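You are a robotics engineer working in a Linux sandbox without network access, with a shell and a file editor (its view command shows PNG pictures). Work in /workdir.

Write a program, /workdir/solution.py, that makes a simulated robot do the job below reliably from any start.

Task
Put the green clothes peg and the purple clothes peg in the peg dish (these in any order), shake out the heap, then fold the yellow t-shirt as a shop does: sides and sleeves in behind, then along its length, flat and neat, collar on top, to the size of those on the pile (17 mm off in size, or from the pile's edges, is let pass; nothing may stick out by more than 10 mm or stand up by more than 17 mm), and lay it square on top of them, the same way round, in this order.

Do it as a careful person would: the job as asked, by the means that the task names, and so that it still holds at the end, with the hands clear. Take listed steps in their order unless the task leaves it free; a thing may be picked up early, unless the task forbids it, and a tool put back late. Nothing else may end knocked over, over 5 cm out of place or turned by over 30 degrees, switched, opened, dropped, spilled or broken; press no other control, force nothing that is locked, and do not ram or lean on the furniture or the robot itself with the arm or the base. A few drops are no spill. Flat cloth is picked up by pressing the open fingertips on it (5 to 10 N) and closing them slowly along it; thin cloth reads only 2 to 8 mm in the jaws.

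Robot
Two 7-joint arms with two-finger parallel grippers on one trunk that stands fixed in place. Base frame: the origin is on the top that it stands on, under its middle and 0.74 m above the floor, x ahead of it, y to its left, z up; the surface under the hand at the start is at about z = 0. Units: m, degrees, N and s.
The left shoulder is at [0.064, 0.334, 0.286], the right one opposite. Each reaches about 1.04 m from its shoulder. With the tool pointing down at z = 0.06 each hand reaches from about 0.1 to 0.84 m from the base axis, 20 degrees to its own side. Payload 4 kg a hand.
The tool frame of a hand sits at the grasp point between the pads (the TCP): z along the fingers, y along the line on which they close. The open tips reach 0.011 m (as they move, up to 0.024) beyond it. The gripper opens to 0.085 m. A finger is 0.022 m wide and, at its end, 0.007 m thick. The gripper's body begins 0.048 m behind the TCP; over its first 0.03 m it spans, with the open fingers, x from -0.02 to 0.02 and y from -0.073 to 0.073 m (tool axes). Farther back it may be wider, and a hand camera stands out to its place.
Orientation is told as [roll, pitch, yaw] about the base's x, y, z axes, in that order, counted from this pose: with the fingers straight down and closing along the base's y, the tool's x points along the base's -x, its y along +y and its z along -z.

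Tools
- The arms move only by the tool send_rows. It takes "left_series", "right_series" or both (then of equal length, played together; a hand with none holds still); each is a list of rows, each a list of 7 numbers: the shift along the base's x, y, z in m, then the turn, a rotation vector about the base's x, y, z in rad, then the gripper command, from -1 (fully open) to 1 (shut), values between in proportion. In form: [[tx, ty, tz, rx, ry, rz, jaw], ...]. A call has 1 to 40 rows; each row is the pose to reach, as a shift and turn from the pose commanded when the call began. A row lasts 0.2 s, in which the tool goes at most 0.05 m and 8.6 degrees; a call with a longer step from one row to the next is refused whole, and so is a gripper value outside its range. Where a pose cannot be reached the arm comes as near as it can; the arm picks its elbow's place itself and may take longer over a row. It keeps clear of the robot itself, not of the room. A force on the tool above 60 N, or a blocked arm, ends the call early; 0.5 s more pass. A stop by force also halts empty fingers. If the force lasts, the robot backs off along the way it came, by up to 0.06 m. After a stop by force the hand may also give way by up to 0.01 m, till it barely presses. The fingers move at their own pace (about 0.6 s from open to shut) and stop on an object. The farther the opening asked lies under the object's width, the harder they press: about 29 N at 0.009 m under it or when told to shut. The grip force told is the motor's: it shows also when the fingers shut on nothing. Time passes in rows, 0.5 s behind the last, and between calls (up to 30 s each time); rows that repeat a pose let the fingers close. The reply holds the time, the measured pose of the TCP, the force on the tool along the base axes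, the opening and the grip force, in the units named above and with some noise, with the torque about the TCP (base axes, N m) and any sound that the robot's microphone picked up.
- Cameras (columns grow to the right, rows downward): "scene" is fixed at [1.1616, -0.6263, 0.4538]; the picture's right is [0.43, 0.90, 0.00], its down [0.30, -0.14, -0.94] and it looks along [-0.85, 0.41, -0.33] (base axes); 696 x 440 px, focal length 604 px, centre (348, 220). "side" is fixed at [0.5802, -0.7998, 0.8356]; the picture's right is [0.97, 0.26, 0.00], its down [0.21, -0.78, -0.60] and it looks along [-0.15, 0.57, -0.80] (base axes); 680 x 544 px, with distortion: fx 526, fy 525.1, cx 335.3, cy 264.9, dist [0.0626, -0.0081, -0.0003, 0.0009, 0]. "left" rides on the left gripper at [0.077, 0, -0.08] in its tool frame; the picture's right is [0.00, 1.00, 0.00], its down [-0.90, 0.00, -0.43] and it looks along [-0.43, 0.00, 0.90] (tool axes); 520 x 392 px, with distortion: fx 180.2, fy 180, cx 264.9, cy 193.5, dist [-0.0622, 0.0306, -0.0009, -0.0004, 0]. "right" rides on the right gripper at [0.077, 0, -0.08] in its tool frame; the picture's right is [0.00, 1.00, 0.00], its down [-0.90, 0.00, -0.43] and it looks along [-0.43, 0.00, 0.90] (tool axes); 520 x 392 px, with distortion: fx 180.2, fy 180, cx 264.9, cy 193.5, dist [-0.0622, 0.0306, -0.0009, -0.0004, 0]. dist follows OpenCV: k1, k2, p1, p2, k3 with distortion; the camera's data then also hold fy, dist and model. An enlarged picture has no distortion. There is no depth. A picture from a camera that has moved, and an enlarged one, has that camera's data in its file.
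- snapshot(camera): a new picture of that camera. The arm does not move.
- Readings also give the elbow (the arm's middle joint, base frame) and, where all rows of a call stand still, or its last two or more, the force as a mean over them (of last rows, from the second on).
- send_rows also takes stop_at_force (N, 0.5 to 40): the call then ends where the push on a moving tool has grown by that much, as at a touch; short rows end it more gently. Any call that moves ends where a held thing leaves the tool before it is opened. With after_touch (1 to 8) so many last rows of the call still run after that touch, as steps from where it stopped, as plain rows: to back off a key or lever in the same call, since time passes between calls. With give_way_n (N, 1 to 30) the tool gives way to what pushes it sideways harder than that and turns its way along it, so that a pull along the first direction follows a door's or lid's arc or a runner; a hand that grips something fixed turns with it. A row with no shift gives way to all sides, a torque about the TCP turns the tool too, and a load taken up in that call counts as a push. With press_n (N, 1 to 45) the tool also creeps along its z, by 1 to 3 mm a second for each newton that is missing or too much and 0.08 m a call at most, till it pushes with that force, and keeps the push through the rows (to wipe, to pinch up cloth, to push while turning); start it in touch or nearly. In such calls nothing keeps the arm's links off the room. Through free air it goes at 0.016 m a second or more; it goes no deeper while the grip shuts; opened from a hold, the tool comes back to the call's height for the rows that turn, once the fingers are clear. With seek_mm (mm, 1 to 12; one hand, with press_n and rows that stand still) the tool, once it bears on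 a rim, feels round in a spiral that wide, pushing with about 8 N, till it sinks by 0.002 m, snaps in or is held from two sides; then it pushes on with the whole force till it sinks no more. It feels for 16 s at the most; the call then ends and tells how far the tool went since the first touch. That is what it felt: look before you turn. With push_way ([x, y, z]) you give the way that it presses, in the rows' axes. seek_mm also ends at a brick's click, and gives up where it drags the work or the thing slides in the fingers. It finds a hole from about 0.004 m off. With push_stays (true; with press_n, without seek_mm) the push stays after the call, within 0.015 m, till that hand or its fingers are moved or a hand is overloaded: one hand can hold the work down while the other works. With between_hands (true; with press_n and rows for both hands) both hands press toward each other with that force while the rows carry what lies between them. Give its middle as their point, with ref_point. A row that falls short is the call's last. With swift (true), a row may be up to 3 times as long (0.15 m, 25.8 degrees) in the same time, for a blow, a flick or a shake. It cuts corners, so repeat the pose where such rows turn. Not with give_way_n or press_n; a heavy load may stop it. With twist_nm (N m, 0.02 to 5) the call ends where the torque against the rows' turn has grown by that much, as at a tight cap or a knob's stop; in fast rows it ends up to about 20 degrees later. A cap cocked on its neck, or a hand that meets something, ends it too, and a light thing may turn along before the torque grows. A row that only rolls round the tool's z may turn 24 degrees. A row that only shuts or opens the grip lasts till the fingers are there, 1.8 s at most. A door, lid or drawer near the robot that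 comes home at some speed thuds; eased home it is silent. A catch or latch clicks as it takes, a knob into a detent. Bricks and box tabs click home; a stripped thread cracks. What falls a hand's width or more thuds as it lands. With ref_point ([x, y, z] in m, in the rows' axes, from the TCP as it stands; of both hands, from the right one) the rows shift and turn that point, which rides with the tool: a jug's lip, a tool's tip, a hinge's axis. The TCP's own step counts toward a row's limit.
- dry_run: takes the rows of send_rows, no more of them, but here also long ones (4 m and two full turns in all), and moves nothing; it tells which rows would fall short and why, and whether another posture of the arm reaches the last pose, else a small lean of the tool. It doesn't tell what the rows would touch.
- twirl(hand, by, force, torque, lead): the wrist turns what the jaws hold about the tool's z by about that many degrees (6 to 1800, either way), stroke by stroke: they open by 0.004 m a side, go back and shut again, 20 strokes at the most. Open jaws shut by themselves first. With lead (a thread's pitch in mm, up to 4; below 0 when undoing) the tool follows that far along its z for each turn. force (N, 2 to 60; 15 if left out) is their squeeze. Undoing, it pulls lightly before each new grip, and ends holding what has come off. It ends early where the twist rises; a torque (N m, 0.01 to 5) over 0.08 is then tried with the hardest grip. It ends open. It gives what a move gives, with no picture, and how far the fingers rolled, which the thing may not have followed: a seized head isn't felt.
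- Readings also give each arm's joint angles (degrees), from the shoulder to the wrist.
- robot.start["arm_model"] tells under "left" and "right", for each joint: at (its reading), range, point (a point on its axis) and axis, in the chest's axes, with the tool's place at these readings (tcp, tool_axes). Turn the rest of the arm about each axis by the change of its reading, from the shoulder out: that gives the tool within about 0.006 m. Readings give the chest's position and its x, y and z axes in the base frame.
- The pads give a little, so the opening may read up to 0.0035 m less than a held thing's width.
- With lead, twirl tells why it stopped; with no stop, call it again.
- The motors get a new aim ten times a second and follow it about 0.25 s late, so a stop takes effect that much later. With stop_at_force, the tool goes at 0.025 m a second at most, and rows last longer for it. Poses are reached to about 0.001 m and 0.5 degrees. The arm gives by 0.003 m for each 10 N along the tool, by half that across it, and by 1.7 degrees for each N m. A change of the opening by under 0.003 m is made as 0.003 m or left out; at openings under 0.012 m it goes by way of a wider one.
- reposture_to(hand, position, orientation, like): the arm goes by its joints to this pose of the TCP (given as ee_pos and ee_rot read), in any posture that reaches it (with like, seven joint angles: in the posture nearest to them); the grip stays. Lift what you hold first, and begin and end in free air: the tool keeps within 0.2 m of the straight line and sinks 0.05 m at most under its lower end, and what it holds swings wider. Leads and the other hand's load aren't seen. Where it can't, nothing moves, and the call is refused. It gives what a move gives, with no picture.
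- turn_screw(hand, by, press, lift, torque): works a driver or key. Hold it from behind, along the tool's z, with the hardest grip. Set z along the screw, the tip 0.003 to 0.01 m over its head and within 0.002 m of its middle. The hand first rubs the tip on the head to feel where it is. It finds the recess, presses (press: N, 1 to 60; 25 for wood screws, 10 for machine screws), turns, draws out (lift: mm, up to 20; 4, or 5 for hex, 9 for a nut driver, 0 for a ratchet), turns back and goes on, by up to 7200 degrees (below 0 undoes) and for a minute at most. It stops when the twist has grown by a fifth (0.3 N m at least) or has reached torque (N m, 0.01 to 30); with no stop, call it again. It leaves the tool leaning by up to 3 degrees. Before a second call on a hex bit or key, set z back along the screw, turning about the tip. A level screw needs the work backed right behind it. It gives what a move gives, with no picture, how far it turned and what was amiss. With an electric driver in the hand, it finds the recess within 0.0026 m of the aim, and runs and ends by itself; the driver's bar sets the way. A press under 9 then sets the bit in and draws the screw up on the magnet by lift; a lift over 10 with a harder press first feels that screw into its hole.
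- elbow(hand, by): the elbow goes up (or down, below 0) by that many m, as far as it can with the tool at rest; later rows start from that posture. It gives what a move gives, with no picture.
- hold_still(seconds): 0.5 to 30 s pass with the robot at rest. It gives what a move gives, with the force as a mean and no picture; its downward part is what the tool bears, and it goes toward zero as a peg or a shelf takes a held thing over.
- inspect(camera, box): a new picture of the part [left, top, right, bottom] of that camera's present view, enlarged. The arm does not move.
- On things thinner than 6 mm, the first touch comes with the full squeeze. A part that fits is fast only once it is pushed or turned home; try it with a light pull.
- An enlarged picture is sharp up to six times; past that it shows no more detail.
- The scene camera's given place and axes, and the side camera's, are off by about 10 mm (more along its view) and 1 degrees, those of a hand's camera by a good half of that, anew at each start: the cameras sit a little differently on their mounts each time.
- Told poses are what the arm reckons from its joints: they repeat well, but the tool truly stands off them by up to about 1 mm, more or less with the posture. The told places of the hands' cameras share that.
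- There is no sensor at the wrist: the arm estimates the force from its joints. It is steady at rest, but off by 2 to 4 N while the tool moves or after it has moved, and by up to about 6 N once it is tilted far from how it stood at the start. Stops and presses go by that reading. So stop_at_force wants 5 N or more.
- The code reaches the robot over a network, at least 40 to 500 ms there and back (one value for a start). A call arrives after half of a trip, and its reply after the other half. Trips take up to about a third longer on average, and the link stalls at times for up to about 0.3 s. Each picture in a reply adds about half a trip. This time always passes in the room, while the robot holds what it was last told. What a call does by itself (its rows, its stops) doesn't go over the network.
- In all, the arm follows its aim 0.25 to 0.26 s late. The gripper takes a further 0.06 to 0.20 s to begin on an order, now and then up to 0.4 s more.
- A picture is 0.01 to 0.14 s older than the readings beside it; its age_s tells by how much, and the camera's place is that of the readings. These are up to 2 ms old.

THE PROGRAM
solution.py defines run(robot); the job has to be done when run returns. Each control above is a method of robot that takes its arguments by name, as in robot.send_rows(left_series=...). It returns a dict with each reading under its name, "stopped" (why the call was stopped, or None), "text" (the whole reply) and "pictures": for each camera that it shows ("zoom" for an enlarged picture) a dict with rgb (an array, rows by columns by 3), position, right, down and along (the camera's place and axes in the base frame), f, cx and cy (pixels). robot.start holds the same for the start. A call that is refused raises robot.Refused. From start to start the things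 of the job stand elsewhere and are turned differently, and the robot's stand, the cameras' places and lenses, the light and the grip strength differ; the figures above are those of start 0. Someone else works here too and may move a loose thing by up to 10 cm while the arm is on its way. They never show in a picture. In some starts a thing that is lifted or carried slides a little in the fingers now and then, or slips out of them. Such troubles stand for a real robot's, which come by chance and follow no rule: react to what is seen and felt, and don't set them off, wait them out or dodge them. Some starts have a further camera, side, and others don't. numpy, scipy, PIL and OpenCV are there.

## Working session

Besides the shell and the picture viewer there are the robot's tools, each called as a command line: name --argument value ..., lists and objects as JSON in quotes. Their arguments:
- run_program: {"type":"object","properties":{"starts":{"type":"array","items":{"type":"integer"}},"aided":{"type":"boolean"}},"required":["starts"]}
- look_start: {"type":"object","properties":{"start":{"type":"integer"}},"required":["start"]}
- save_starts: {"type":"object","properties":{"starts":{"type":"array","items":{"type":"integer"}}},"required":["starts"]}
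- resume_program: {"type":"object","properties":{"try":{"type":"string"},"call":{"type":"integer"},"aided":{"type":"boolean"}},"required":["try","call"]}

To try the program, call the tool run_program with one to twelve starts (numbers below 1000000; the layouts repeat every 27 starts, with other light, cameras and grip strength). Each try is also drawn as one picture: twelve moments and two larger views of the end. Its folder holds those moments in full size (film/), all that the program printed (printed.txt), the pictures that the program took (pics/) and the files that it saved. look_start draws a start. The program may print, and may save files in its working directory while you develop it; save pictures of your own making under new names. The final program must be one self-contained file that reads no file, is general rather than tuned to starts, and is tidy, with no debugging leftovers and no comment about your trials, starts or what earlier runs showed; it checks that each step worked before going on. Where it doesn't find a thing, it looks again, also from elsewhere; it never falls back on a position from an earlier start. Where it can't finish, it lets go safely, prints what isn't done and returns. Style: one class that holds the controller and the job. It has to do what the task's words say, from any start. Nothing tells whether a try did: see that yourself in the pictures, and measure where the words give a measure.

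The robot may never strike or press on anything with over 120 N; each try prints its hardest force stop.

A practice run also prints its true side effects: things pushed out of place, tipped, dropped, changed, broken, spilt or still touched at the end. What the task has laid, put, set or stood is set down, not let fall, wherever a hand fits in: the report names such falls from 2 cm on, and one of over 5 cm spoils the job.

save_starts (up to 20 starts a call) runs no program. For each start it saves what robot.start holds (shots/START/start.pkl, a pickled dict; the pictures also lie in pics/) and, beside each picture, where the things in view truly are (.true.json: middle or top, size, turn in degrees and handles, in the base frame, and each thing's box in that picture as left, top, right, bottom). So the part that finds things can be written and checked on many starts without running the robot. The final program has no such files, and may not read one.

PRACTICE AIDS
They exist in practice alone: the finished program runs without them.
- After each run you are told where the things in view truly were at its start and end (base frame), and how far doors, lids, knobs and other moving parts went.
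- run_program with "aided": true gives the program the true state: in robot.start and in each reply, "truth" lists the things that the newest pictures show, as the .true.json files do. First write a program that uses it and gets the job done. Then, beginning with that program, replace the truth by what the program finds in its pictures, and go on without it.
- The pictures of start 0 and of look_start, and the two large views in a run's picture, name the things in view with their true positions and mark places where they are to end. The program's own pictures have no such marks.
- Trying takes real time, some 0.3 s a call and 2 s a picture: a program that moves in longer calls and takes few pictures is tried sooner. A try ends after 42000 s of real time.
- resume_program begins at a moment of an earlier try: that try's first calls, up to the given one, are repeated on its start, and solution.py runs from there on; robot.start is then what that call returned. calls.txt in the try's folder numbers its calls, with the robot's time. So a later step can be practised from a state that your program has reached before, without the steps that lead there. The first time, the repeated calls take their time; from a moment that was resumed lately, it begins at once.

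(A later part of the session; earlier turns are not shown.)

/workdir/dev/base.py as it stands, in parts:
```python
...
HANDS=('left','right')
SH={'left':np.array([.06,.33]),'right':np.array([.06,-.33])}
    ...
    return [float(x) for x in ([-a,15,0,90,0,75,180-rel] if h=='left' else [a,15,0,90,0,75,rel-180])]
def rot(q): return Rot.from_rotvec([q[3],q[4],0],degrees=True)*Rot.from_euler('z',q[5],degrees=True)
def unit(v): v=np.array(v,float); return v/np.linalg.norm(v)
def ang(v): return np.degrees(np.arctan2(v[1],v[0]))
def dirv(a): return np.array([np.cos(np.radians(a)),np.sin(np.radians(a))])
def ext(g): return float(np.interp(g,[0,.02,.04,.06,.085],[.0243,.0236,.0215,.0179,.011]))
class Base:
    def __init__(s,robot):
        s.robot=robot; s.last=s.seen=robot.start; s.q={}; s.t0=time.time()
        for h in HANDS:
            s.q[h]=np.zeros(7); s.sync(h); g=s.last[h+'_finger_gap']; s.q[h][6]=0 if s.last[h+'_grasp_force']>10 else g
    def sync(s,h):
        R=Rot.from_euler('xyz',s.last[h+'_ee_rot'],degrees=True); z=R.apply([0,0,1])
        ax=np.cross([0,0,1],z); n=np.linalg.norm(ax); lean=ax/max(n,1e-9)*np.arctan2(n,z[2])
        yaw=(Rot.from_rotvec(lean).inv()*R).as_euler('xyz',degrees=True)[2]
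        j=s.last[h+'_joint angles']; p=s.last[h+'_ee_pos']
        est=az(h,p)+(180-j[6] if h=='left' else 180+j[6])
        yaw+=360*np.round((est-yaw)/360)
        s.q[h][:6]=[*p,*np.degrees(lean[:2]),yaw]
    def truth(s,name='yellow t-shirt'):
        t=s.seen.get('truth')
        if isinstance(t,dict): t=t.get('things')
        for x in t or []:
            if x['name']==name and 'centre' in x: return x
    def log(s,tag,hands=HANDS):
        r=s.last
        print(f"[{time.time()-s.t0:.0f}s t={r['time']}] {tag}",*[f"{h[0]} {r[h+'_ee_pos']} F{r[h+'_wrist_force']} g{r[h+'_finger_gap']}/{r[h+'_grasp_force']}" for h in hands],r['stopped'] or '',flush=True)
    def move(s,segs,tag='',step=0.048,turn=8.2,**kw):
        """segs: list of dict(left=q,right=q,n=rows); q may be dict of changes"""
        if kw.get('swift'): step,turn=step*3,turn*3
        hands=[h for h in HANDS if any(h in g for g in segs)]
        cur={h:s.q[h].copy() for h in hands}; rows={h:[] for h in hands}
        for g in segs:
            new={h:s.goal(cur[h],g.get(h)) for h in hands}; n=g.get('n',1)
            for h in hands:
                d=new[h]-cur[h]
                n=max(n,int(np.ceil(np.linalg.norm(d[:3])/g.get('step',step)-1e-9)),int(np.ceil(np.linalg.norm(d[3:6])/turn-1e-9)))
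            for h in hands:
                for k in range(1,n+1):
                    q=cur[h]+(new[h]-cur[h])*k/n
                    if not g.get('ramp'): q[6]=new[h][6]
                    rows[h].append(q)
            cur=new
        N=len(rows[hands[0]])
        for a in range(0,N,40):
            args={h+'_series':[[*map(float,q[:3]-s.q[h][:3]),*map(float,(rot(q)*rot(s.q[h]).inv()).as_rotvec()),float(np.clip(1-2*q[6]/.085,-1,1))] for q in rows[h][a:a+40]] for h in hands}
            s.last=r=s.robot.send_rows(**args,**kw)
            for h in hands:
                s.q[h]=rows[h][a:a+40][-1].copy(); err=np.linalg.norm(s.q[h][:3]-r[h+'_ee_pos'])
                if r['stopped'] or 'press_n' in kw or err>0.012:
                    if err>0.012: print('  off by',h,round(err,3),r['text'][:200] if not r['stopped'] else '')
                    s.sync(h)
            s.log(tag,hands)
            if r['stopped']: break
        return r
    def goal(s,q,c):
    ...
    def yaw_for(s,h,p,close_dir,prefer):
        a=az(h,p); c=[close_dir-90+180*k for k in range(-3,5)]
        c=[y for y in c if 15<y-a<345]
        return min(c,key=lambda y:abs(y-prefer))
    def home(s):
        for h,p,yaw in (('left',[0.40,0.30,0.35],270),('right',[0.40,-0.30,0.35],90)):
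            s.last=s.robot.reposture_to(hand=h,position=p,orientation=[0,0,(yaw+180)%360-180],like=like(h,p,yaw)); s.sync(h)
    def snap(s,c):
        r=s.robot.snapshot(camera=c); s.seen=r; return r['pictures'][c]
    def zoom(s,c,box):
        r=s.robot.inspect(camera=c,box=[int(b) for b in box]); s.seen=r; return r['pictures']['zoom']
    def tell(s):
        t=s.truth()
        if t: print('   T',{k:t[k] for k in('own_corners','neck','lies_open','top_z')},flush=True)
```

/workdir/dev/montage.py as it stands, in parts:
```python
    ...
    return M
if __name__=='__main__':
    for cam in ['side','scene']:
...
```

View /workdir/view/cat.png

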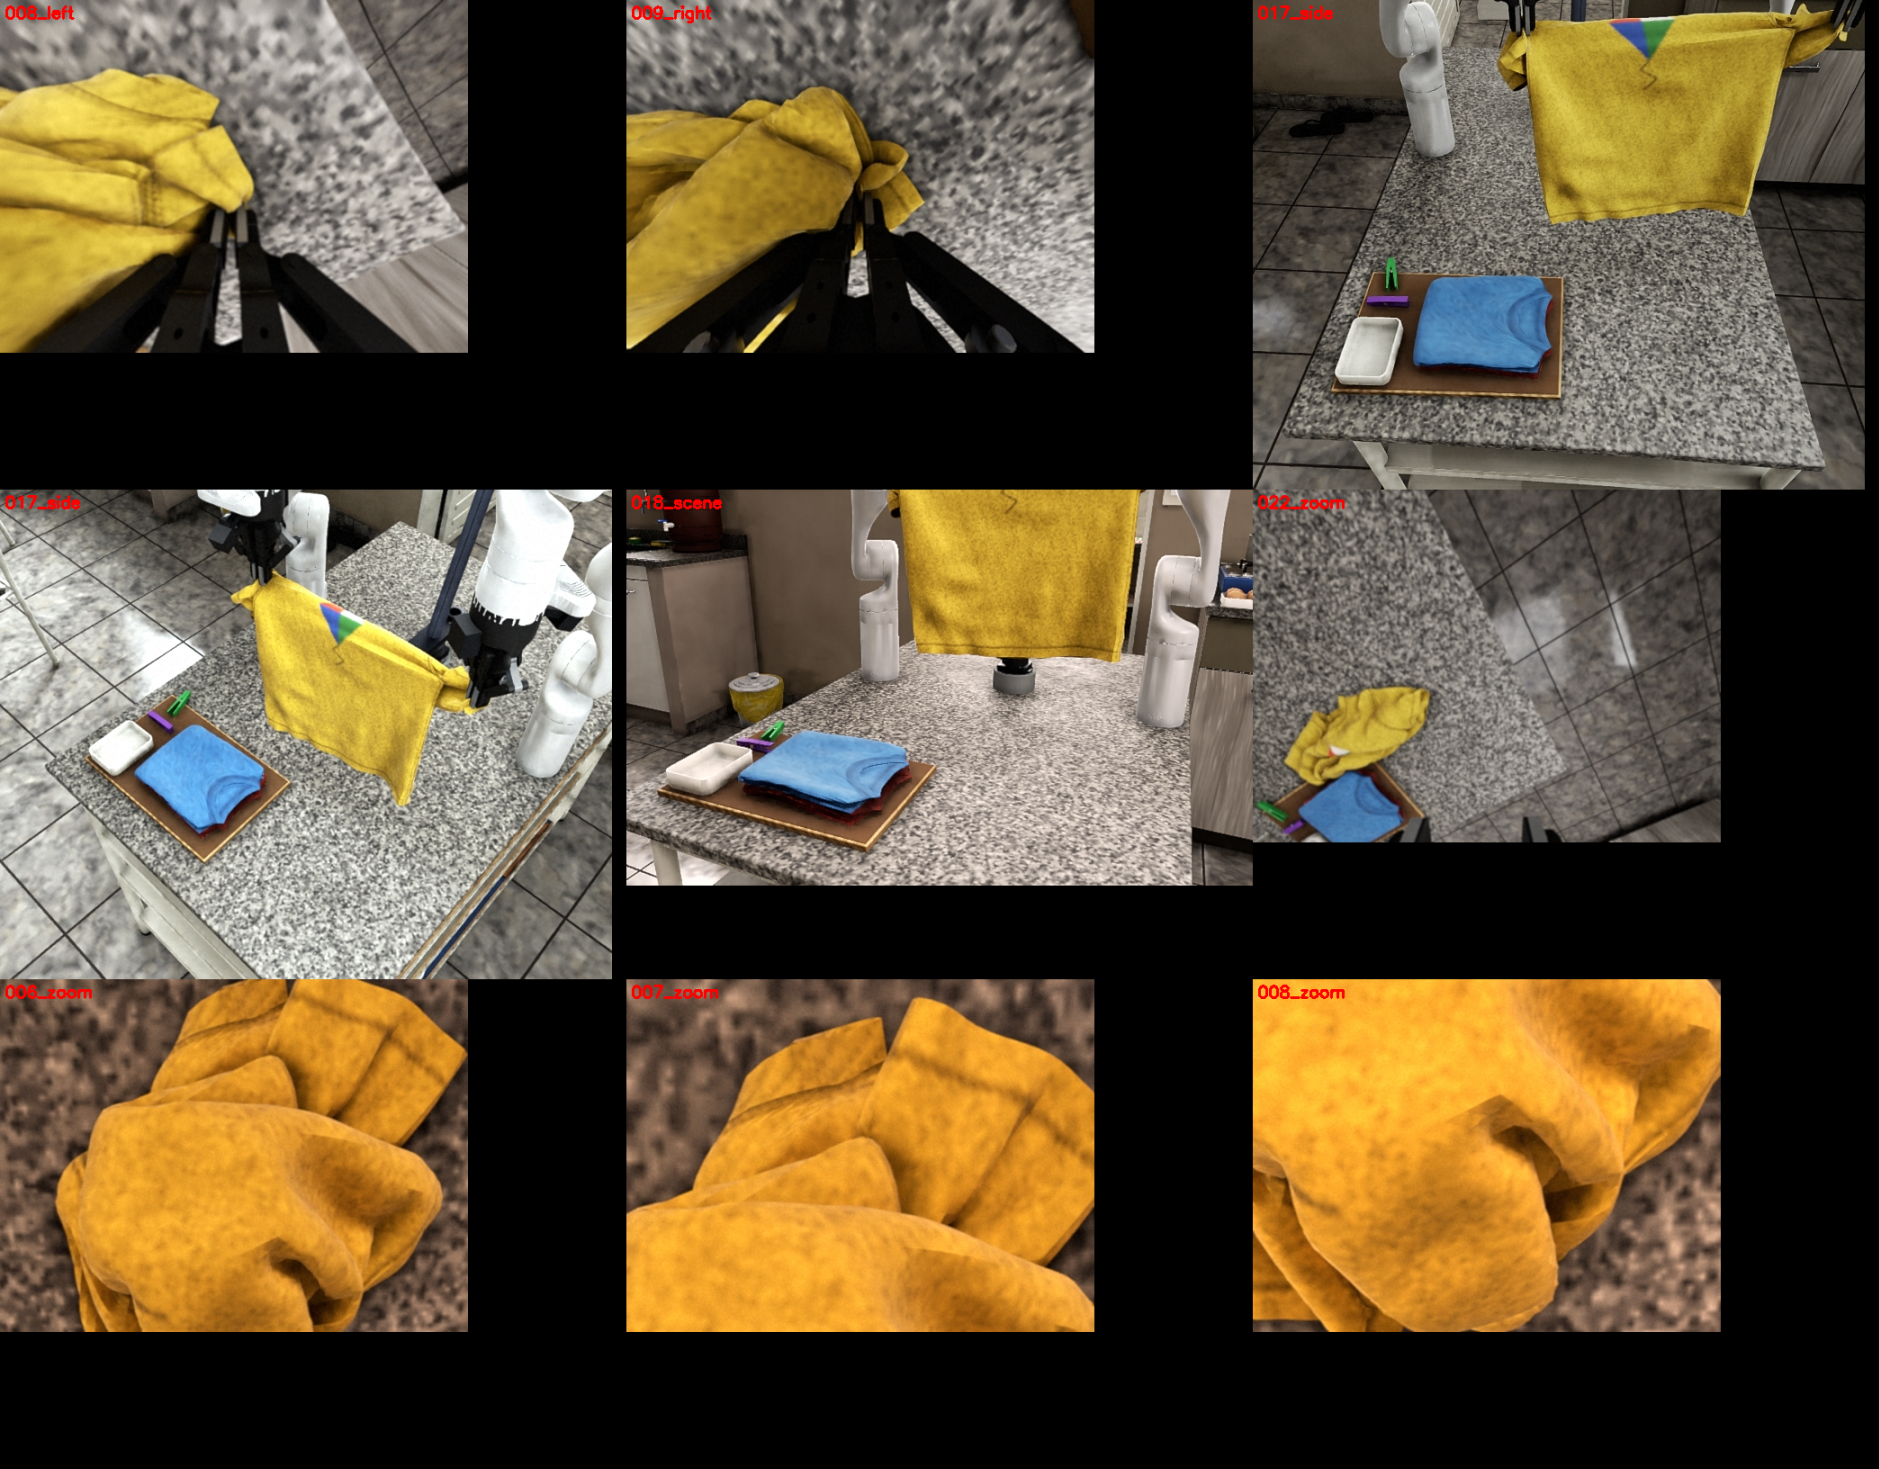

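```bash
cd /workdir; python3 - <<'E'
import re
s=open('dev/base.py').read()
s=s.replace("def rot(q): return Rot.from_rotvec([q[3],q[4],0],degrees=True)","def rot(q): return Rot.from_rotvec([q[4],-q[3],0],degrees=True)")
s=s.replace("s.q[h][:6]=[*p,*np.degrees(lean[:2]),yaw]","s.q[h][:6]=[*p,-np.degrees(lean[1]),np.degrees(lean[0]),yaw]")
s=s.replace("class Base:",'''def tool_z(lean):
    a=np.radians(np.linalg.norm(lean)); t=np.array(lean)/max(np.linalg.norm(lean),1e-9)
    return np.array([*(t*np.sin(a)),-np.cos(a)])
def reach_ok(h,p,lean):
    z=tool_z(lean); w=np.array(p)-0.3095*z-[*SH[h],0.2858]; d=np.linalg.norm(w); r=np.hypot(w[0],w[1])
    if not 0.262<d<0.712 or r<0.1: return False
    el=np.arctan2(w[2],r)-np.arccos((d*d+.3143**2-.4208**2)/(2*d*.3143))
    f=np.array([w[0]/r*np.cos(el),w[1]/r*np.cos(el),np.sin(el)])
    return np.degrees(np.arccos(f@z))<108
def auto_lean(h,p,lean):
    out=unit(np.array(p[:2])-SH[h])
    for a in range(0,70,1):
        for sg in(1,-1):
            if reach_ok(h,p,lean+out*a*sg): return lean+out*a*sg
    print('unreachable',h,p); return lean
class Base:''')
s=s.replace("for a in range(0,N,40):","M=int(np.ceil(N/np.ceil(N/chunk)))\n        for a in range(0,N,M):").replace("a:a+40","a:a+M").replace("turn=8.2,","turn=8.2,chunk=22,")
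s=s.replace("new={h:s.goal(cur[h],g.get(h)) for h in hands}; n=g.get('n',1)\n","new={h:s.goal(cur[h],g.get(h)) for h in hands}; n=g.get('n',1)\n            for h in hands:\n                if h in g and 'lean' in g[h]: new[h][3:5]=auto_lean(h,new[h][:3],new[h][3:5])\n")
s=s.replace("print('  off by',h,round(err,3),r['text'][:200] if not r['stopped'] else '')","print('  off by',h,round(err,3),[l for l in r['text'].split(chr(10)) if 'short' in l or 'angles' in l])")
s=s.replace("r['stopped'] or ''","(r['stopped'] or '')[:70]")
open('dev/base.py','w').write(s)
E
cat > dev/e2.py <<'E'
def pinch(b,pts,dirs,gap,prefer,ramp=False,leans=None,tip=0.001):
    yaw={h:b.yaw_for(h,pts[h],dirs[h],prefer[h]) for h in pts}
    ln={h:auto_lean(h,[*pts[h],0.03],np.array(leans[h]) if leans else np.zeros(2)) for h in pts}
    def at(h,g,up):
        q=np.array([0,0,0,*ln[h],yaw[h]]); M=rot(q).as_matrix(); z=tool_z(ln[h])
        low=abs(M[2,0])*0.011+abs(M[2,1])*(g/2+0.004)
        return np.array([*pts[h],tip+low+up])-z*ext(g)
    b.move([{h:dict(p=at(h,gap,0.14),yaw=yaw[h],gap=gap,lean=ln[h]) for h in pts}],'over',chunk=40)
    b.move([{h:dict(p=at(h,gap,0.02)) for h in pts},dict({h:dict(p=at(h,gap,0)) for h in pts},n=2)],'down')
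    if ramp: b.move([{h:dict(gap=g,p=at(h,g,dz)) for h in pts} for g,dz in((gap*.75,-.001),(gap*.5,.001),(gap*.25,-.001),(0,.001),(0,0))],'pinch')
    else: b.move([{h:dict(gap=0,p=at(h,0,0)) for h in pts}],'pinch')
def pair(m,u,half,z,**k):
    return dict(left=dict(p=[*(m+u*half),z],**k),right=dict(p=[*(m-u*half),z],**k))
def look(b,p):
    b.move([dict(left=dict(gap=0.03),right=dict(gap=0.03))],'open')
    b.move([dict(left=dict(d=[0,0,0.09]),right=dict(d=[0,0,0.09])),
            dict(left=dict(p=[*p,0.38],yaw=250,gap=0.085,lean=[0,0]),right=dict(p=[0.33,-0.33,0.25],lean=[0,0]))],'clear',chunk=40)
    b.snap('side'); b.tell(); b.zoom('left',[110,10,420,240])
def run(robot):
    V=(int(os.getcwd().split('start')[-1])//27)%6
    b=Base(robot); y=b.truth(); oc=np.array(y['own_corners'])[:,:2]; b.home()
    C,D=oc[2],oc[3]; u=unit(C-D)
    along=V in(1,3,5); inset=[.012,.005,.012,.005,.012,.008][V]; gap=[.04,.03,.04,.03,.06,.03][V]
    pts={'left':C-u*inset,'right':D+u*inset}
    dirs={h:ang(u)+(0 if along else 90) for h in HANDS}
    pinch(b,pts,dirs,gap,{'left':ang(u)+180 if not along else ang(u)+90,'right':ang(u)+ (0 if not along else 90)},ramp=V in(2,3),leans={'left':-u*15,'right':u*15} if V==5 else None)
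    both=lambda d,n=1:dict(left=dict(d=d),right=dict(d=d),n=n)
    mid=(pts['left']+pts['right'])/2; A=25; a=dirv(A); n=dirv(A+90); rotn=A+90-ang(u)
    g=pair(np.array([0.5,0.16]),n,0.19,0.46,lean=a*20)
    for h in HANDS: g[h]['yaw']=b.q[h][5]+rotn
    b.move([pair(mid,u,0.13,0.14),g],'lift')
    b.move([dict(left=dict(d=n*0.06),right=dict(d=-n*0.06))],'stretch',stop_at_force=5)
    tips={h:b.q[h][:3]+tool_z(b.q[h][3:5])*0.024 for h in HANDS}; span=np.linalg.norm(tips['left']-tips['right']); print('span',span)
    b.snap('side'); b.tell()
    sh=[*(-a*0.09),0] if V<3 else [0,0,-0.09]; sh=np.array(sh)
    b.move([dict(left=dict(d=-n*0.008),right=dict(d=n*0.008))]+[both(sh),both(sh*0),both(-sh),both(sh*0)]*2+[both(sh*0,2)],'shake',swift=True)
    b.snap('side'); b.snap('scene'); b.tell()
    half=span/2-0.012
    b.move([pair(np.array([0.56,0.19]),n,half,0.40,lean=a*25),pair(np.array([0.45,0.13]),n,half,0.27,lean=a*20),pair(np.array([0.25,0.03]),n,half,0.05,lean=[0,0])],'lay')
    look(b,[0.45,0.2])
    t=b.truth(); oc=np.array(t['own_corners'])[:,:2]
    H={'left':oc[1],'right':oc[0]}; w=unit(H['left']-H['right']); f=np.array([w[1],-w[0]]); print('hem',np.linalg.norm(H['left']-H['right']))
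    if V%3==0: pts={'left':H['left']-w*.013-f*.012,'right':H['right']+w*.013-f*.012}; dirs={h:ang(f) for h in HANDS}; gap=.035
    if V%3==1: pts={'left':H['left']-w*.02-f*.025,'right':H['right']+w*.02-f*.025}; dirs={h:ang(f) for h in HANDS}; gap=.035
    if V%3==2: pts={'left':H['left']-w*.013-f*.013,'right':H['right']+w*.013-f*.013}; dirs={'left':ang(f)-45,'right':ang(f)+45}; gap=.04
    pinch(b,pts,dirs,gap,{'left':ang(w)+180,'right':ang(w)},ramp=V>=3)
    b.snap('left'); b.snap('right')
    A=40; a=dirv(A); n=dirv(A+90); rotn=A+90-ang(w); half=np.linalg.norm(pts['left']-pts['right'])/2
    g=pair(np.array([0.48,0.19]),n,half,0.49,lean=a*35)
    for h in HANDS: g[h]['yaw']=b.q[h][5]+rotn
    b.move([both([0,0,0.04]),g],'lift')
    b.move([dict(left=dict(d=n*0.025),right=dict(d=-n*0.025))],'stretch',stop_at_force=4)
    tips={h:b.q[h][:3]+tool_z(b.q[h][3:5])*0.024 for h in HANDS}; span=np.linalg.norm(tips['left']-tips['right']); print('span',span); half=span/2-0.004
    b.snap('side'); b.snap('scene'); b.tell()
    e=np.array([0.24,-0.01])
    b.move([pair(e+a*0.44,n,half,0.47,lean=a*40),pair(e+a*0.32,n,half,0.33,lean=a*35),pair(e+a*0.05,n,half,0.06,lean=a*30),pair(e,n,half,0.03,lean=a*30)],'lay')
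    look(b,[0.42,0.2]); b.zoom('left',[190,10,340,125]); b.zoom('left',[190,115,340,230])
    print('.'*1400)
E
cat dev/base.py dev/e2.py > solution.py
cat > dev/fake.py <<'E'
"""kinematic stand-in for the robot: checks that a script runs and that its rows are legal"""
import pickle,json,sys,os,runpy,numpy as np
from scipy.spatial.transform import Rotation as Rot
class Fake:
    class Refused(Exception): pass
    def __init__(s,n,truths=None):
        s.start=pickle.load(open(f'/workdir/shots/{n}/start.pkl','rb')); s.start['truth']=json.load(open(f'/workdir/shots/{n}/pics/000_side.true.json'))['things']
        s.st=dict(s.start); s.t=0
    def out(s): r=dict(s.st); r['time']=round(s.t,1); return r
    def send_rows(s,**k):
        for h in('left','right'):
            rows=k.get(h+'_series')
            if rows is None: continue
            assert 1<=len(rows)<=40
            R=np.array([[0]*7]+rows,float); m=3 if k.get('swift') else 1
            assert np.linalg.norm(np.diff(R[:,:3],axis=0),axis=1).max()<=0.05*m
            Q=Rot.from_rotvec(R[:,3:6]); assert np.degrees((Q[1:]*Q[:-1].inv()).magnitude()).max()<=8.6*m
            s.st[h+'_ee_pos']=np.round(s.st[h+'_ee_pos']+R[-1,:3],4).tolist()
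            s.st[h+'_ee_rot']=(Q[-1]*Rot.from_euler('xyz',s.st[h+'_ee_rot'],degrees=True)).as_euler('xyz',degrees=True).tolist(); n=len(rows)
        s.t+=n*0.2+0.6; return s.out()
    def reposture_to(s,hand,position,orientation,like=None):
        s.st[hand+'_ee_pos']=position; s.st[hand+'_ee_rot']=orientation; s.st[hand+'_joint angles']=like; return s.out()
    def snapshot(s,camera): return s.out()
    def inspect(s,camera,box): r=s.out(); r['pictures']={'zoom':r['pictures'][camera]}; return r
    def hold_still(s,seconds): return s.out()
if __name__=='__main__':
    for a in sys.argv[2:]:
        d=f'/tmp/x_start{a}'; os.makedirs(d,exist_ok=True); os.chdir(d)
        runpy.run_path('/workdir/solution.py')['run'](Fake(int(sys.argv[1])))
E
python3 dev/fake.py 10 145 | cut -c1-170 | grep -v ' T {'; python3 dev/fake.py 10 10 37 64 91 118 | grep -c unreach
```

```text
[0s t=4.0] over l [0.6234, 0.2845, 0.1677] F[0.0, 0.0, 0.0] g0.0853/0.0 r [0.4796, 0.1455, 0.1677] F[0.0, 0.0, 0.0] g0.0853/0.1 
[0s t=5.6] down l [0.6234, 0.2845, 0.0277] F[0.0, 0.0, 0.0] g0.0853/0.0 r [0.4796, 0.1455, 0.0277] F[0.0, 0.0, 0.0] g0.0853/0.1 
[0s t=6.4] pinch l [0.6237, 0.2848, 0.0255] F[0.0, 0.0, 0.0] g0.0853/0.0 r [0.4793, 0.1452, 0.0255] F[0.0, 0.0, 0.0] g0.0853/0.1 
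[0s t=9.6] lift l [0.4196, 0.3322, 0.46] F[0.0, 0.0, 0.0] g0.0853/0.0 r [0.5804, -0.0122, 0.46] F[0.0, 0.0, 0.0] g0.0853/0.1 
[0s t=10.6] stretch l [0.3942, 0.3866, 0.46] F[0.0, 0.0, 0.0] g0.0853/0.0 r [0.6058, -0.0666, 0.46] F[0.0, 0.0, 0.0] g0.0853/0.1 
span 0.5
[0s t=13.4] shake l [0.3976, 0.3793, 0.46] F[0.0, 0.0, 0.0] g0.0853/0.0 r [0.6024, -0.0593, 0.46] F[0.0, 0.0, 0.0] g0.0853/0.1 
[0s t=16.6] lay l [0.1493, 0.2457, 0.05] F[0.0, 0.0, 0.0] g0.0853/0.0 r [0.3507, -0.1857, 0.05] F[0.0, 0.0, 0.0] g0.0853/0.1 
[0s t=17.4] open l [0.1493, 0.2457, 0.05] F[0.0, 0.0, 0.0] g0.0853/0.0 r [0.3507, -0.1857, 0.05] F[0.0, 0.0, 0.0] g0.0853/0.1 
[0s t=20.2] clear l [0.4499, 0.2, 0.38] F[0.0, 0.0, 0.0] g0.0853/0.0 r [0.3301, -0.33, 0.25] F[0.0, 0.0, 0.0] g0.0853/0.1 
hem 0.07305477397131548
[0s t=23.2] over l [0.5309, 0.1915, 0.1625] F[0.0, 0.0, 0.0] g0.0853/0.0 r [0.5466, 0.147, 0.1625] F[0.0, 0.0, 0.0] g0.0853/0.1 
[0s t=24.8] down l [0.5309, 0.1915, 0.0225] F[0.0, 0.0, 0.0] g0.0853/0.0 r [0.5466, 0.147, 0.0225] F[0.0, 0.0, 0.0] g0.0853/0.1 
[0s t=26.4] pinch l [0.5309, 0.1915, 0.0253] F[0.0, 0.0, 0.0] g0.0853/0.0 r [0.5466, 0.147, 0.0253] F[0.0, 0.0, 0.0] g0.0853/0.1 
[0s t=29.0] lift l [0.4648, 0.2081, 0.49] F[0.0, 0.0, 0.0] g0.0853/0.0 r [0.4953, 0.172, 0.49] F[0.0, 0.0, 0.0] g0.0853/0.1 
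[0s t=29.8] stretch l [0.4487, 0.2273, 0.49] F[0.0, 0.0, 0.0] g0.0853/0.0 r [0.5114, 0.1528, 0.49] F[0.0, 0.0, 0.0] g0.0853/0.1 
span 0.0970547739713154
[0s t=33.8] lay l [0.2113, 0.0242, 0.03] F[0.0, 0.0, 0.0] g0.0853/0.0 r [0.2688, -0.0441, 0.03] F[0.0, 0.0, 0.0] g0.0853/0.1 
[0s t=34.6] open l [0.2113, 0.0242, 0.03] F[0.0, 0.0, 0.0] g0.0853/0.0 r [0.2688, -0.0441, 0.03] F[0.0, 0.0, 0.0] g0.0853/0.1 
[0s t=37.2] clear l [0.4199, 0.2001, 0.38] F[0.0, 0.0, 0.0] g0.0853/0.0 r [0.3302, -0.33, 0.25] F[0.0, 0.0, 0.0] g0.0853/0.1 
..........................................................................................................................................................................
0
```

```bash
cd /workdir; sed -i 's/A=25; a=dirv(A)/A=12; a=dirv(A)/; s/pair(np.array(\[0.25,0.03\]),n,half,0.05/pair(np.array([0.31,0.04]),n,half,0.06/' dev/e2.py; cat dev/base.py dev/e2.py > solution.py; python3 dev/fake.py 10 145 | cut -c1-170 | grep -E 'lay|unreach'
```

```text
[0s t=16.2] lay l [0.2604, 0.2728, 0.06] F[0.0, 0.0, 0.0] g0.0853/0.0 r [0.3596, -0.1928, 0.06] F[0.0, 0.0, 0.0] g0.0853/0.1 
[0s t=33.2] lay l [0.2113, 0.0242, 0.03] F[0.0, 0.0, 0.0] g0.0853/0.0 r [0.2688, -0.0441, 0.03] F[0.0, 0.0, 0.0] g0.0853/0.1 
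```

run_program --starts '[10,37,64,91,118,145]' --aided true

```text
start 10: the program ran to its end; ended at 73 s after 32 calls; force stops 1, the hardest at 60 N; side effects: none; picture: runs/006_start10/film.png
truly, at the start (base frame, m): green clothes peg middle [0.476, -0.322, 0.018], turned 125.0 degrees; peg dish top [0.642, -0.307, 0.016], turned -179.0 degrees; purple clothes peg middle [0.54, -0.31, 0.021], turned 1.0 degrees; yellow t-shirt middle [0.54, 0.216, 0.032], its own corners (two of the hem, then the upper outer ends) [[0.563, 0.139, 0.001], [0.539, 0.208, 0.001], [0.625, 0.286, 0.001], [0.478, 0.144, 0.001]], the middle of its top edge [0.544, 0.303, 0.005], 21% lying open; folded blue t-shirt middle [0.583, -0.127, 0.043], turned 2.0 degrees; folded red t-shirt middle [0.58, -0.118, 0.022], turned 1.0 degrees; laundry board middle [0.582, -0.179, 0.006], turned 1.0 degrees; peg dish middle [0.642, -0.307, 0.027], turned 1.0 degrees
truly, at the end (base frame, m): green clothes peg middle [0.476, -0.322, 0.018], turned 124.0 degrees; peg dish top [0.642, -0.307, 0.016], turned -179.0 degrees; purple clothes peg middle [0.54, -0.31, 0.021], turned 1.0 degrees; yellow t-shirt middle [0.435, 0.128, 0.006], its own corners (two of the hem, then the upper outer ends) [[0.373, -0.065, 0.023], [0.231, 0.14, 0.013], [0.366, 0.316, 0.006], [0.575, 0.038, 0.01]], the middle of its top edge [0.586, 0.258, 0.003], 80% lying open; laundry board middle [0.582, -0.179, 0.006], turned 1.0 degrees; folded blue t-shirt middle [0.583, -0.127, 0.043], turned 2.0 degrees; peg dish middle [0.642, -0.307, 0.027], turned 1.0 degrees; folded red t-shirt middle [0.58, -0.118, 0.022], turned 1.0 degrees
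f reach, approached as far as the arm can: row 15 (row 15: the arm would meet the robot's body; short by 0.019 m and 0.0 degrees)", 'right_joint angles: [45.4, 30.3, 10.3, 142.1, 18.6, -19.5, -106.9]']
  off by right 0.058 ['left_joint angles: [-54.3, -48.6, -115.0, 133.1, -25.0, 35.0, -175.0]', "left hand out of reach, approached as far as the arm can: row 15 (row 15: the arm would meet the robot's body; short by 0.019 m and 0.0 degrees)", 'right_joint angles: [45.4, 30.3, 10.3, 142.1, 18.6, -19.5, -106.9]']
[1473s t=67.0] lay l [0.2006, 0.1368, 0.0732] F[1.5, 0.4, 2.0] g0.0029/22.5 r [0.367, -0.0849, 0.0606] F[-0.6, 0.3, 1.6] g0.0023/22.9 
[1501s t=68.3] open l [0.2007, 0.1366, 0.0732] F[0.7, 1.8, 2.2] g0.0299/0.0 r [0.367, -0.0848, 0.0605] F[0.3, -1.1, 1.7] g0.0304/0.1 
[1528s t=72.4] clear l [0.419, 0.2001, 0.3807] F[2.4, 1.5, -1.2] g0.0853/0.2 r [0.3301, -0.3294, 0.2494] F[0.2, 1.1, -0.7] g0.0304/0.1 
   T {'own_corners': [[0.373, -0.065, 0.023], [0.231, 0.14, 0.013], [0.366, 0.316, 0.006], [0.575, 0.038, 0.01]], 'neck': [0.586, 0.258, 0.003], 'lies_open': 0.8, 'top_z': 0.032}
.....................................................................................................................................................................................................................................................................................................................................................................................................................................................................................................................................................................................................................................................................................................................................................................................................................................................................................................................................................................................................................................................................................................................................................................................................................................................................................................................................................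...................................................................................................

start 37: the program ran to its end; ended at 71 s after 32 calls; force stops 0; side effects: none; picture: runs/006_start37/film.png
truly, at the start (base frame, m): green clothes peg middle [0.476, -0.322, 0.018], turned 125.0 degrees; peg dish top [0.642, -0.307, 0.016], turned -179.0 degrees; purple clothes peg middle [0.54, -0.31, 0.021], turned 1.0 degrees; yellow t-shirt middle [0.54, 0.216, 0.032], its own corners (two of the hem, then the upper outer ends) [[0.563, 0.139, 0.001], [0.539, 0.208, 0.001], [0.625, 0.286, 0.001], [0.478, 0.144, 0.001]], the middle of its top edge [0.544, 0.303, 0.005], 21% lying open; folded blue t-shirt middle [0.583, -0.127, 0.043], turned 2.0 degrees; peg dish middle [0.642, -0.307, 0.027], turned 1.0 degrees; laundry board middle [0.582, -0.179, 0.006], turned 1.0 degrees; folded red t-shirt middle [0.58, -0.118, 0.022], turned 1.0 degrees
truly, at the end (base frame, m): green clothes peg middle [0.476, -0.322, 0.018], turned 124.0 degrees; peg dish top [0.642, -0.307, 0.016], turned -179.0 degrees; purple clothes peg middle [0.54, -0.31, 0.021], turned 1.0 degrees; yellow t-shirt middle [0.422, 0.136, 0.008], its own corners (two of the hem, then the upper outer ends) [[0.411, -0.081, 0.022], [0.247, 0.172, 0.018], [0.346, 0.333, 0.006], [0.59, 0.06, 0.021]], the middle of its top edge [0.58, 0.263, 0.004], 75% lying open; laundry board middle [0.582, -0.179, 0.006], turned 1.0 degrees; folded blue t-shirt middle [0.583, -0.129, 0.043], turned 3.0 degrees; peg dish middle [0.642, -0.307, 0.027], turned 1.0 degrees; folded red t-shirt middle [0.58, -0.12, 0.022], turned 2.0 degrees
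f reach, approached as far as the arm can: row 15 (row 15: the arm would meet the robot's body; short by 0.034 m and 0.0 degrees)", 'right_joint angles: [40.9, 30.5, 1.6, 141.7, 2.6, -18.4, -92.5]']
  off by right 0.058 ['left_joint angles: [-56.4, -45.9, -115.0, 132.9, -20.5, 34.2, -176.0]', "left hand out of reach, approached as far as the arm can: row 15 (row 15: the arm would meet the robot's body; short by 0.034 m and 0.0 degrees)", 'right_joint angles: [40.9, 30.5, 1.6, 141.7, 2.6, -18.4, -92.5]']
[1308s t=66.2] lay l [0.2145, 0.1378, 0.0838] F[1.9, 0.6, 0.6] g0.0035/28.4 r [0.3619, -0.0778, 0.0591] F[-0.5, 1.2, 0.5] g0.0035/28.7 
[1333s t=67.4] open l [0.2139, 0.1379, 0.0837] F[0.4, 1.6, 0.4] g0.0304/0.0 r [0.3622, -0.077, 0.0593] F[0.1, 0.7, -0.9] g0.0294/0.1 
[1341s t=70.6] clear l [0.4193, 0.1999, 0.3803] F[-1.0, -0.2, -2.5] g0.0851/0.0 r [0.3299, -0.3297, 0.2504] F[-0.2, -0.3, -1.6] g0.0294/0.0 
   T {'own_corners': [[0.411, -0.081, 0.022], [0.247, 0.172, 0.018], [0.346, 0.333, 0.006], [0.59, 0.06, 0.021]], 'neck': [0.58, 0.263, 0.004], 'lies_open': 0.75, 'top_z': 0.037}
.....................................................................................................................................................................................................................................................................................................................................................................................................................................................................................................................................................................................................................................................................................................................................................................................................................................................................................................................................................................................................................................................................................................................................................................................................................................................................................................................................................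...................................................................................................

start 64: the program ran to its end; ended at 76 s after 33 calls; force stops 0; side effects: none; picture: runs/006_start64/film.png
truly, at the start (base frame, m): green clothes peg middle [0.476, -0.322, 0.018], turned 125.0 degrees; peg dish top [0.642, -0.307, 0.016], turned -179.0 degrees; purple clothes peg middle [0.54, -0.31, 0.021], turned 1.0 degrees; yellow t-shirt middle [0.54, 0.216, 0.032], its own corners (two of the hem, then the upper outer ends) [[0.563, 0.139, 0.001], [0.539, 0.208, 0.001], [0.625, 0.286, 0.001], [0.478, 0.144, 0.001]], the middle of its top edge [0.544, 0.303, 0.005], 21% lying open; folded blue t-shirt middle [0.583, -0.127, 0.043], turned 2.0 degrees; folded red t-shirt middle [0.58, -0.118, 0.022], turned 1.0 degrees; laundry board middle [0.582, -0.179, 0.006], turned 1.0 degrees; peg dish middle [0.642, -0.307, 0.027], turned 1.0 degrees
truly, at the end (base frame, m): green clothes peg middle [0.476, -0.322, 0.018], turned 124.0 degrees; peg dish top [0.642, -0.307, 0.016], turned -179.0 degrees; purple clothes peg middle [0.54, -0.31, 0.021], turned 1.0 degrees; yellow t-shirt middle [0.333, 0.214, 0.014], its own corners (two of the hem, then the upper outer ends) [[0.303, 0.339, 0.009], [0.149, 0.106, 0.012], [0.259, 0.215, 0.008], [0.541, 0.26, 0.007]], the middle of its top edge [0.336, 0.279, 0.003], 38% lying open; laundry board middle [0.582, -0.179, 0.006], turned 1.0 degrees; folded blue t-shirt middle [0.583, -0.127, 0.043], turned 2.0 degrees; peg dish middle [0.642, -0.307, 0.027], turned 1.0 degrees; folded red t-shirt middle [0.58, -0.118, 0.022], turned 1.0 degrees
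0.2452, 0.1207] F[-1.0, -3.3, 2.8] g0.0029/6.3 r [0.5273, 0.0159, 0.1214] F[1.5, -0.6, 0.8] g0.0006/0.1 stopped in row 1 (right hand): the force on the tool changed by as muc
span 0.2710830924199794
   T {'own_corners': [[0.555, 0.044, 0.007], [0.386, 0.257, 0.112], [0.276, 0.278, 0.009], [0.342, -0.122, 0.021]], 'neck': [0.392, 0.075, 0.002], 'lies_open': 0.49, 'top_z': 0.115}
[1362s t=66.5] lay l [0.4227, 0.3159, 0.3655] F[0.2, -1.2, 1.9] g0.0029/5.4 r [0.5935, 0.1133, 0.3652] F[2.5, -0.4, 1.6] g0.0006/0.0 
[1448s t=70.1] lay l [0.1545, 0.0909, 0.0291] F[0.2, -1.9, 1.3] g0.0029/5.9 r [0.3246, -0.1113, 0.0295] F[1.6, -0.7, -0.2] g0.0006/0.0 
[1476s t=71.3] open l [0.1545, 0.0908, 0.0306] F[0.3, -3.3, 2.8] g0.0294/0.0 r [0.3248, -0.1112, 0.0298] F[2.1, -1.5, 0.1] g0.0301/0.0 
[1504s t=74.6] clear l [0.4202, 0.2, 0.3801] F[-1.5, -1.4, 1.3] g0.0851/0.1 r [0.33, -0.3307, 0.2503] F[1.2, -0.1, 0.2] g0.0301/0.0 
   T {'own_corners': [[0.303, 0.339, 0.009], [0.149, 0.106, 0.012], [0.259, 0.215, 0.008], [0.541, 0.26, 0.007]], 'neck': [0.336, 0.279, 0.003], 'lies_open': 0.38, 'top_z': 0.04}
.....................................................................................................................................................................................................................................................................................................................................................................................................................................................................................................................................................................................................................................................................................................................................................................................................................................................................................................................................................................................................................................................................................................................................................................................................................................................................................................................................................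...................................................................................................

start 91: the program ran to its end; ended at 75 s after 32 calls; force stops 1, the hardest at 60 N; side effects: none; picture: runs/006_start91/film.png
truly, at the start (base frame, m): green clothes peg middle [0.476, -0.322, 0.018], turned 125.0 degrees; peg dish top [0.642, -0.307, 0.016], turned -179.0 degrees; purple clothes peg middle [0.54, -0.31, 0.021], turned 1.0 degrees; yellow t-shirt middle [0.54, 0.216, 0.032], its own corners (two of the hem, then the upper outer ends) [[0.563, 0.139, 0.001], [0.539, 0.208, 0.001], [0.625, 0.286, 0.001], [0.478, 0.144, 0.001]], the middle of its top edge [0.544, 0.303, 0.005], 21% lying open; folded blue t-shirt middle [0.583, -0.127, 0.043], turned 2.0 degrees; folded red t-shirt middle [0.58, -0.118, 0.022], turned 1.0 degrees; peg dish middle [0.642, -0.307, 0.027], turned 1.0 degrees; laundry board middle [0.582, -0.179, 0.006], turned 1.0 degrees
truly, at the end (base frame, m): green clothes peg middle [0.476, -0.322, 0.018], turned 124.0 degrees; peg dish top [0.642, -0.307, 0.016], turned -179.0 degrees; purple clothes peg middle [0.54, -0.31, 0.021], turned 1.0 degrees; yellow t-shirt middle [0.436, 0.141, 0.005], its own corners (two of the hem, then the upper outer ends) [[0.368, -0.12, 0.016], [0.171, 0.113, 0.013], [0.372, 0.381, 0.001], [0.606, 0.031, 0.001]], the middle of its top edge [0.593, 0.266, 0.004], 92% lying open; laundry board middle [0.582, -0.179, 0.006], turned 1.0 degrees; folded blue t-shirt middle [0.583, -0.128, 0.043], turned 2.0 degrees; peg dish middle [0.642, -0.307, 0.027], turned 1.0 degrees; folded red t-shirt middle [0.58, -0.118, 0.022], turned 1.0 degrees
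h, approached as far as the arm can: row 15 (row 15: the arm would meet the robot's body; short by 0.015 m and 0.0 degrees)", 'right_joint angles: [29.6, 31.2, -9.9, 141.3, -11.9, -18.5, -74.5]']
  off by right 0.056 ['left_joint angles: [-54.2, -48.1, -116.5, 133.7, -24.5, 33.9, -176.4]', "left hand out of reach, approached as far as the arm can: row 15 (row 15: the arm would meet the robot's body; short by 0.015 m and 0.0 degrees)", 'right_joint angles: [29.6, 31.2, -9.9, 141.3, -11.9, -18.5, -74.5]']
[1357s t=69.4] lay l [0.1962, 0.1374, 0.0699] F[1.6, -1.3, 0.5] g0.0023/34.7 r [0.3676, -0.0869, 0.0582] F[1.0, 1.8, 1.7] g0.0016/35.0 
[1379s t=70.6] open l [0.1956, 0.1365, 0.0702] F[1.2, -0.8, 1.0] g0.0304/0.1 r [0.3683, -0.0868, 0.0587] F[0.9, 1.5, 2.2] g0.0297/0.1 
[1392s t=74.0] clear l [0.4197, 0.1996, 0.3799] F[0.4, -0.9, -0.2] g0.0849/0.0 r [0.3306, -0.3299, 0.2502] F[1.6, 1.1, -0.3] g0.0297/0.1 
   T {'own_corners': [[0.368, -0.12, 0.016], [0.171, 0.113, 0.013], [0.372, 0.381, 0.001], [0.606, 0.031, 0.001]], 'neck': [0.593, 0.266, 0.004], 'lies_open': 0.92, 'top_z': 0.024}
.....................................................................................................................................................................................................................................................................................................................................................................................................................................................................................................................................................................................................................................................................................................................................................................................................................................................................................................................................................................................................................................................................................................................................................................................................................................................................................................................................................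...................................................................................................

start 118: the program ran to its end; ended at 77 s after 32 calls; force stops 0; side effects: none; picture: runs/006_start118/film.png
truly, at the start (base frame, m): green clothes peg middle [0.476, -0.322, 0.018], turned 125.0 degrees; peg dish top [0.642, -0.307, 0.016], turned -179.0 degrees; purple clothes peg middle [0.54, -0.31, 0.021], turned 1.0 degrees; yellow t-shirt middle [0.54, 0.216, 0.032], its own corners (two of the hem, then the upper outer ends) [[0.563, 0.139, 0.001], [0.539, 0.208, 0.001], [0.625, 0.286, 0.001], [0.478, 0.144, 0.001]], the middle of its top edge [0.544, 0.303, 0.005], 21% lying open; peg dish middle [0.642, -0.307, 0.027], turned 1.0 degrees; folded blue t-shirt middle [0.583, -0.127, 0.043], turned 2.0 degrees; laundry board middle [0.582, -0.179, 0.006], turned 1.0 degrees; folded red t-shirt middle [0.58, -0.118, 0.022], turned 1.0 degrees
truly, at the end (base frame, m): green clothes peg middle [0.476, -0.322, 0.018], turned 124.0 degrees; peg dish top [0.642, -0.307, 0.016], turned -179.0 degrees; purple clothes peg middle [0.54, -0.31, 0.021], turned 1.0 degrees; yellow t-shirt middle [0.377, 0.151, 0.009], its own corners (two of the hem, then the upper outer ends) [[0.4, -0.071, 0.03], [0.269, 0.19, 0.024], [0.308, 0.262, 0.001], [0.572, 0.103, 0.006]], the middle of its top edge [0.429, 0.275, 0.002], 63% lying open; laundry board middle [0.582, -0.179, 0.006], turned 1.0 degrees; folded blue t-shirt middle [0.583, -0.127, 0.043], turned 2.0 degrees; peg dish middle [0.642, -0.307, 0.027], turned 1.0 degrees; folded red t-shirt middle [0.58, -0.118, 0.022], turned 1.0 degrees
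 of reach, approached as far as the arm can: row 15 (row 15: the arm would meet the robot's body; short by 0.031 m and 0.0 degrees)", 'right_joint angles: [41.0, 30.3, 1.7, 141.2, 3.2, -17.4, -92.5]']
  off by right 0.059 ['left_joint angles: [-55.1, -47.3, -113.9, 132.7, -22.2, 35.3, -175.5]', "left hand out of reach, approached as far as the arm can: row 15 (row 15: the arm would meet the robot's body; short by 0.031 m and 0.0 degrees)", 'right_joint angles: [41.0, 30.3, 1.7, 141.2, 3.2, -17.4, -92.5]']
[1517s t=70.5] lay l [0.2112, 0.1381, 0.0832] F[-1.3, 0.0, 1.7] g0.0035/43.0 r [0.3623, -0.0772, 0.0596] F[-0.8, 1.5, 1.8] g0.0024/9.0 
[1561s t=72.6] open l [0.2112, 0.1381, 0.0832] F[-1.4, 0.1, 1.9] g0.0296/0.0 r [0.3621, -0.078, 0.0598] F[-1.1, 1.4, 1.7] g0.0304/0.0 
[1571s t=75.9] clear l [0.4198, 0.1999, 0.3798] F[-1.0, -0.7, -0.1] g0.0851/0.1 r [0.3293, -0.3311, 0.2501] F[-0.9, 0.3, 0.4] g0.0304/0.0 
   T {'own_corners': [[0.4, -0.071, 0.03], [0.269, 0.19, 0.024], [0.308, 0.262, 0.001], [0.572, 0.103, 0.006]], 'neck': [0.429, 0.275, 0.002], 'lies_open': 0.63, 'top_z': 0.032}
.....................................................................................................................................................................................................................................................................................................................................................................................................................................................................................................................................................................................................................................................................................................................................................................................................................................................................................................................................................................................................................................................................................................................................................................................................................................................................................................................................................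...................................................................................................

start 145: the program ran to its end; ended at 82 s after 33 calls; force stops 0; side effects: none; picture: runs/006_start145/film.png
truly, at the start (base frame, m): green clothes peg middle [0.476, -0.322, 0.018], turned 125.0 degrees; peg dish top [0.642, -0.307, 0.016], turned -179.0 degrees; purple clothes peg middle [0.54, -0.31, 0.021], turned 1.0 degrees; yellow t-shirt middle [0.54, 0.216, 0.032], its own corners (two of the hem, then the upper outer ends) [[0.563, 0.139, 0.001], [0.539, 0.208, 0.001], [0.625, 0.286, 0.001], [0.478, 0.144, 0.001]], the middle of its top edge [0.544, 0.303, 0.005], 21% lying open; peg dish middle [0.642, -0.307, 0.027], turned 1.0 degrees; folded blue t-shirt middle [0.583, -0.127, 0.043], turned 2.0 degrees; laundry board middle [0.582, -0.179, 0.006], turned 1.0 degrees; folded red t-shirt middle [0.58, -0.118, 0.022], turned 1.0 degrees
truly, at the end (base frame, m): green clothes peg middle [0.477, -0.333, 0.018], turned 125.0 degrees; peg dish top [0.642, -0.316, 0.016], turned -178.0 degrees; purple clothes peg middle [0.54, -0.32, 0.021], turned 2.0 degrees; yellow t-shirt middle [0.347, 0.243, 0.012], its own corners (two of the hem, then the upper outer ends) [[0.336, 0.293, 0.035], [0.143, 0.081, 0.028], [0.363, 0.33, 0.034], [0.483, 0.229, 0.008]], the middle of its top edge [0.398, 0.411, 0.004], 38% lying open; laundry board middle [0.58, -0.189, 0.006], turned 2.0 degrees; folded blue t-shirt middle [0.585, -0.135, 0.043], turned 2.0 degrees; peg dish middle [0.642, -0.316, 0.027], turned 2.0 degrees; folded red t-shirt middle [0.579, -0.126, 0.022], turned 1.0 degrees
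2467, 0.1301] F[1.4, 3.9, -0.2] g0.0032/8.0 r [0.5676, 0.0074, 0.1189] F[-3.3, 0.6, 0.7] g0.0004/0.1 stopped in row 1 (left hand): the force on the tool changed by as much
span 0.27369091674859586
   T {'own_corners': [[0.595, 0.04, 0.002], [0.44, 0.261, 0.116], [0.262, 0.231, 0.001], [0.347, -0.176, 0.009]], 'neck': [0.357, 0.038, 0.002], 'lies_open': 0.63, 'top_z': 0.116}
[1356s t=69.7] lay l [0.4219, 0.3164, 0.3649] F[-0.3, 4.0, 0.2] g0.0032/7.1 r [0.5932, 0.1132, 0.3661] F[-3.0, 2.6, 0.1] g0.0004/0.0 
[1474s t=74.6] lay l [0.1544, 0.0913, 0.0303] F[3.9, 5.9, 3.1] g0.0032/7.5 r [0.3262, -0.1113, 0.0293] F[-1.6, 2.2, -0.8] g0.0004/0.0 
[1529s t=76.8] open l [0.1541, 0.0905, 0.0296] F[1.1, 2.7, 3.4] g0.0304/0.0 r [0.3247, -0.1114, 0.0296] F[-2.0, 2.8, -1.2] g0.0304/0.2 
[1580s t=80.1] clear l [0.4201, 0.2001, 0.3802] F[0.3, 2.4, -0.7] g0.0852/0.0 r [0.329, -0.3301, 0.2495] F[-5.6, 0.2, -2.8] g0.0304/0.0 
   T {'own_corners': [[0.336, 0.293, 0.035], [0.143, 0.081, 0.028], [0.363, 0.33, 0.034], [0.483, 0.229, 0.008]], 'neck': [0.398, 0.411, 0.004], 'lies_open': 0.38, 'top_z': 0.052}
.....................................................................................................................................................................................................................................................................................................................................................................................................................................................................................................................................................................................................................................................................................................................................................................................................................................................................................................................................................................................................................................................................................................................................................................................................................................................................................................................................................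...................................................................................................
```

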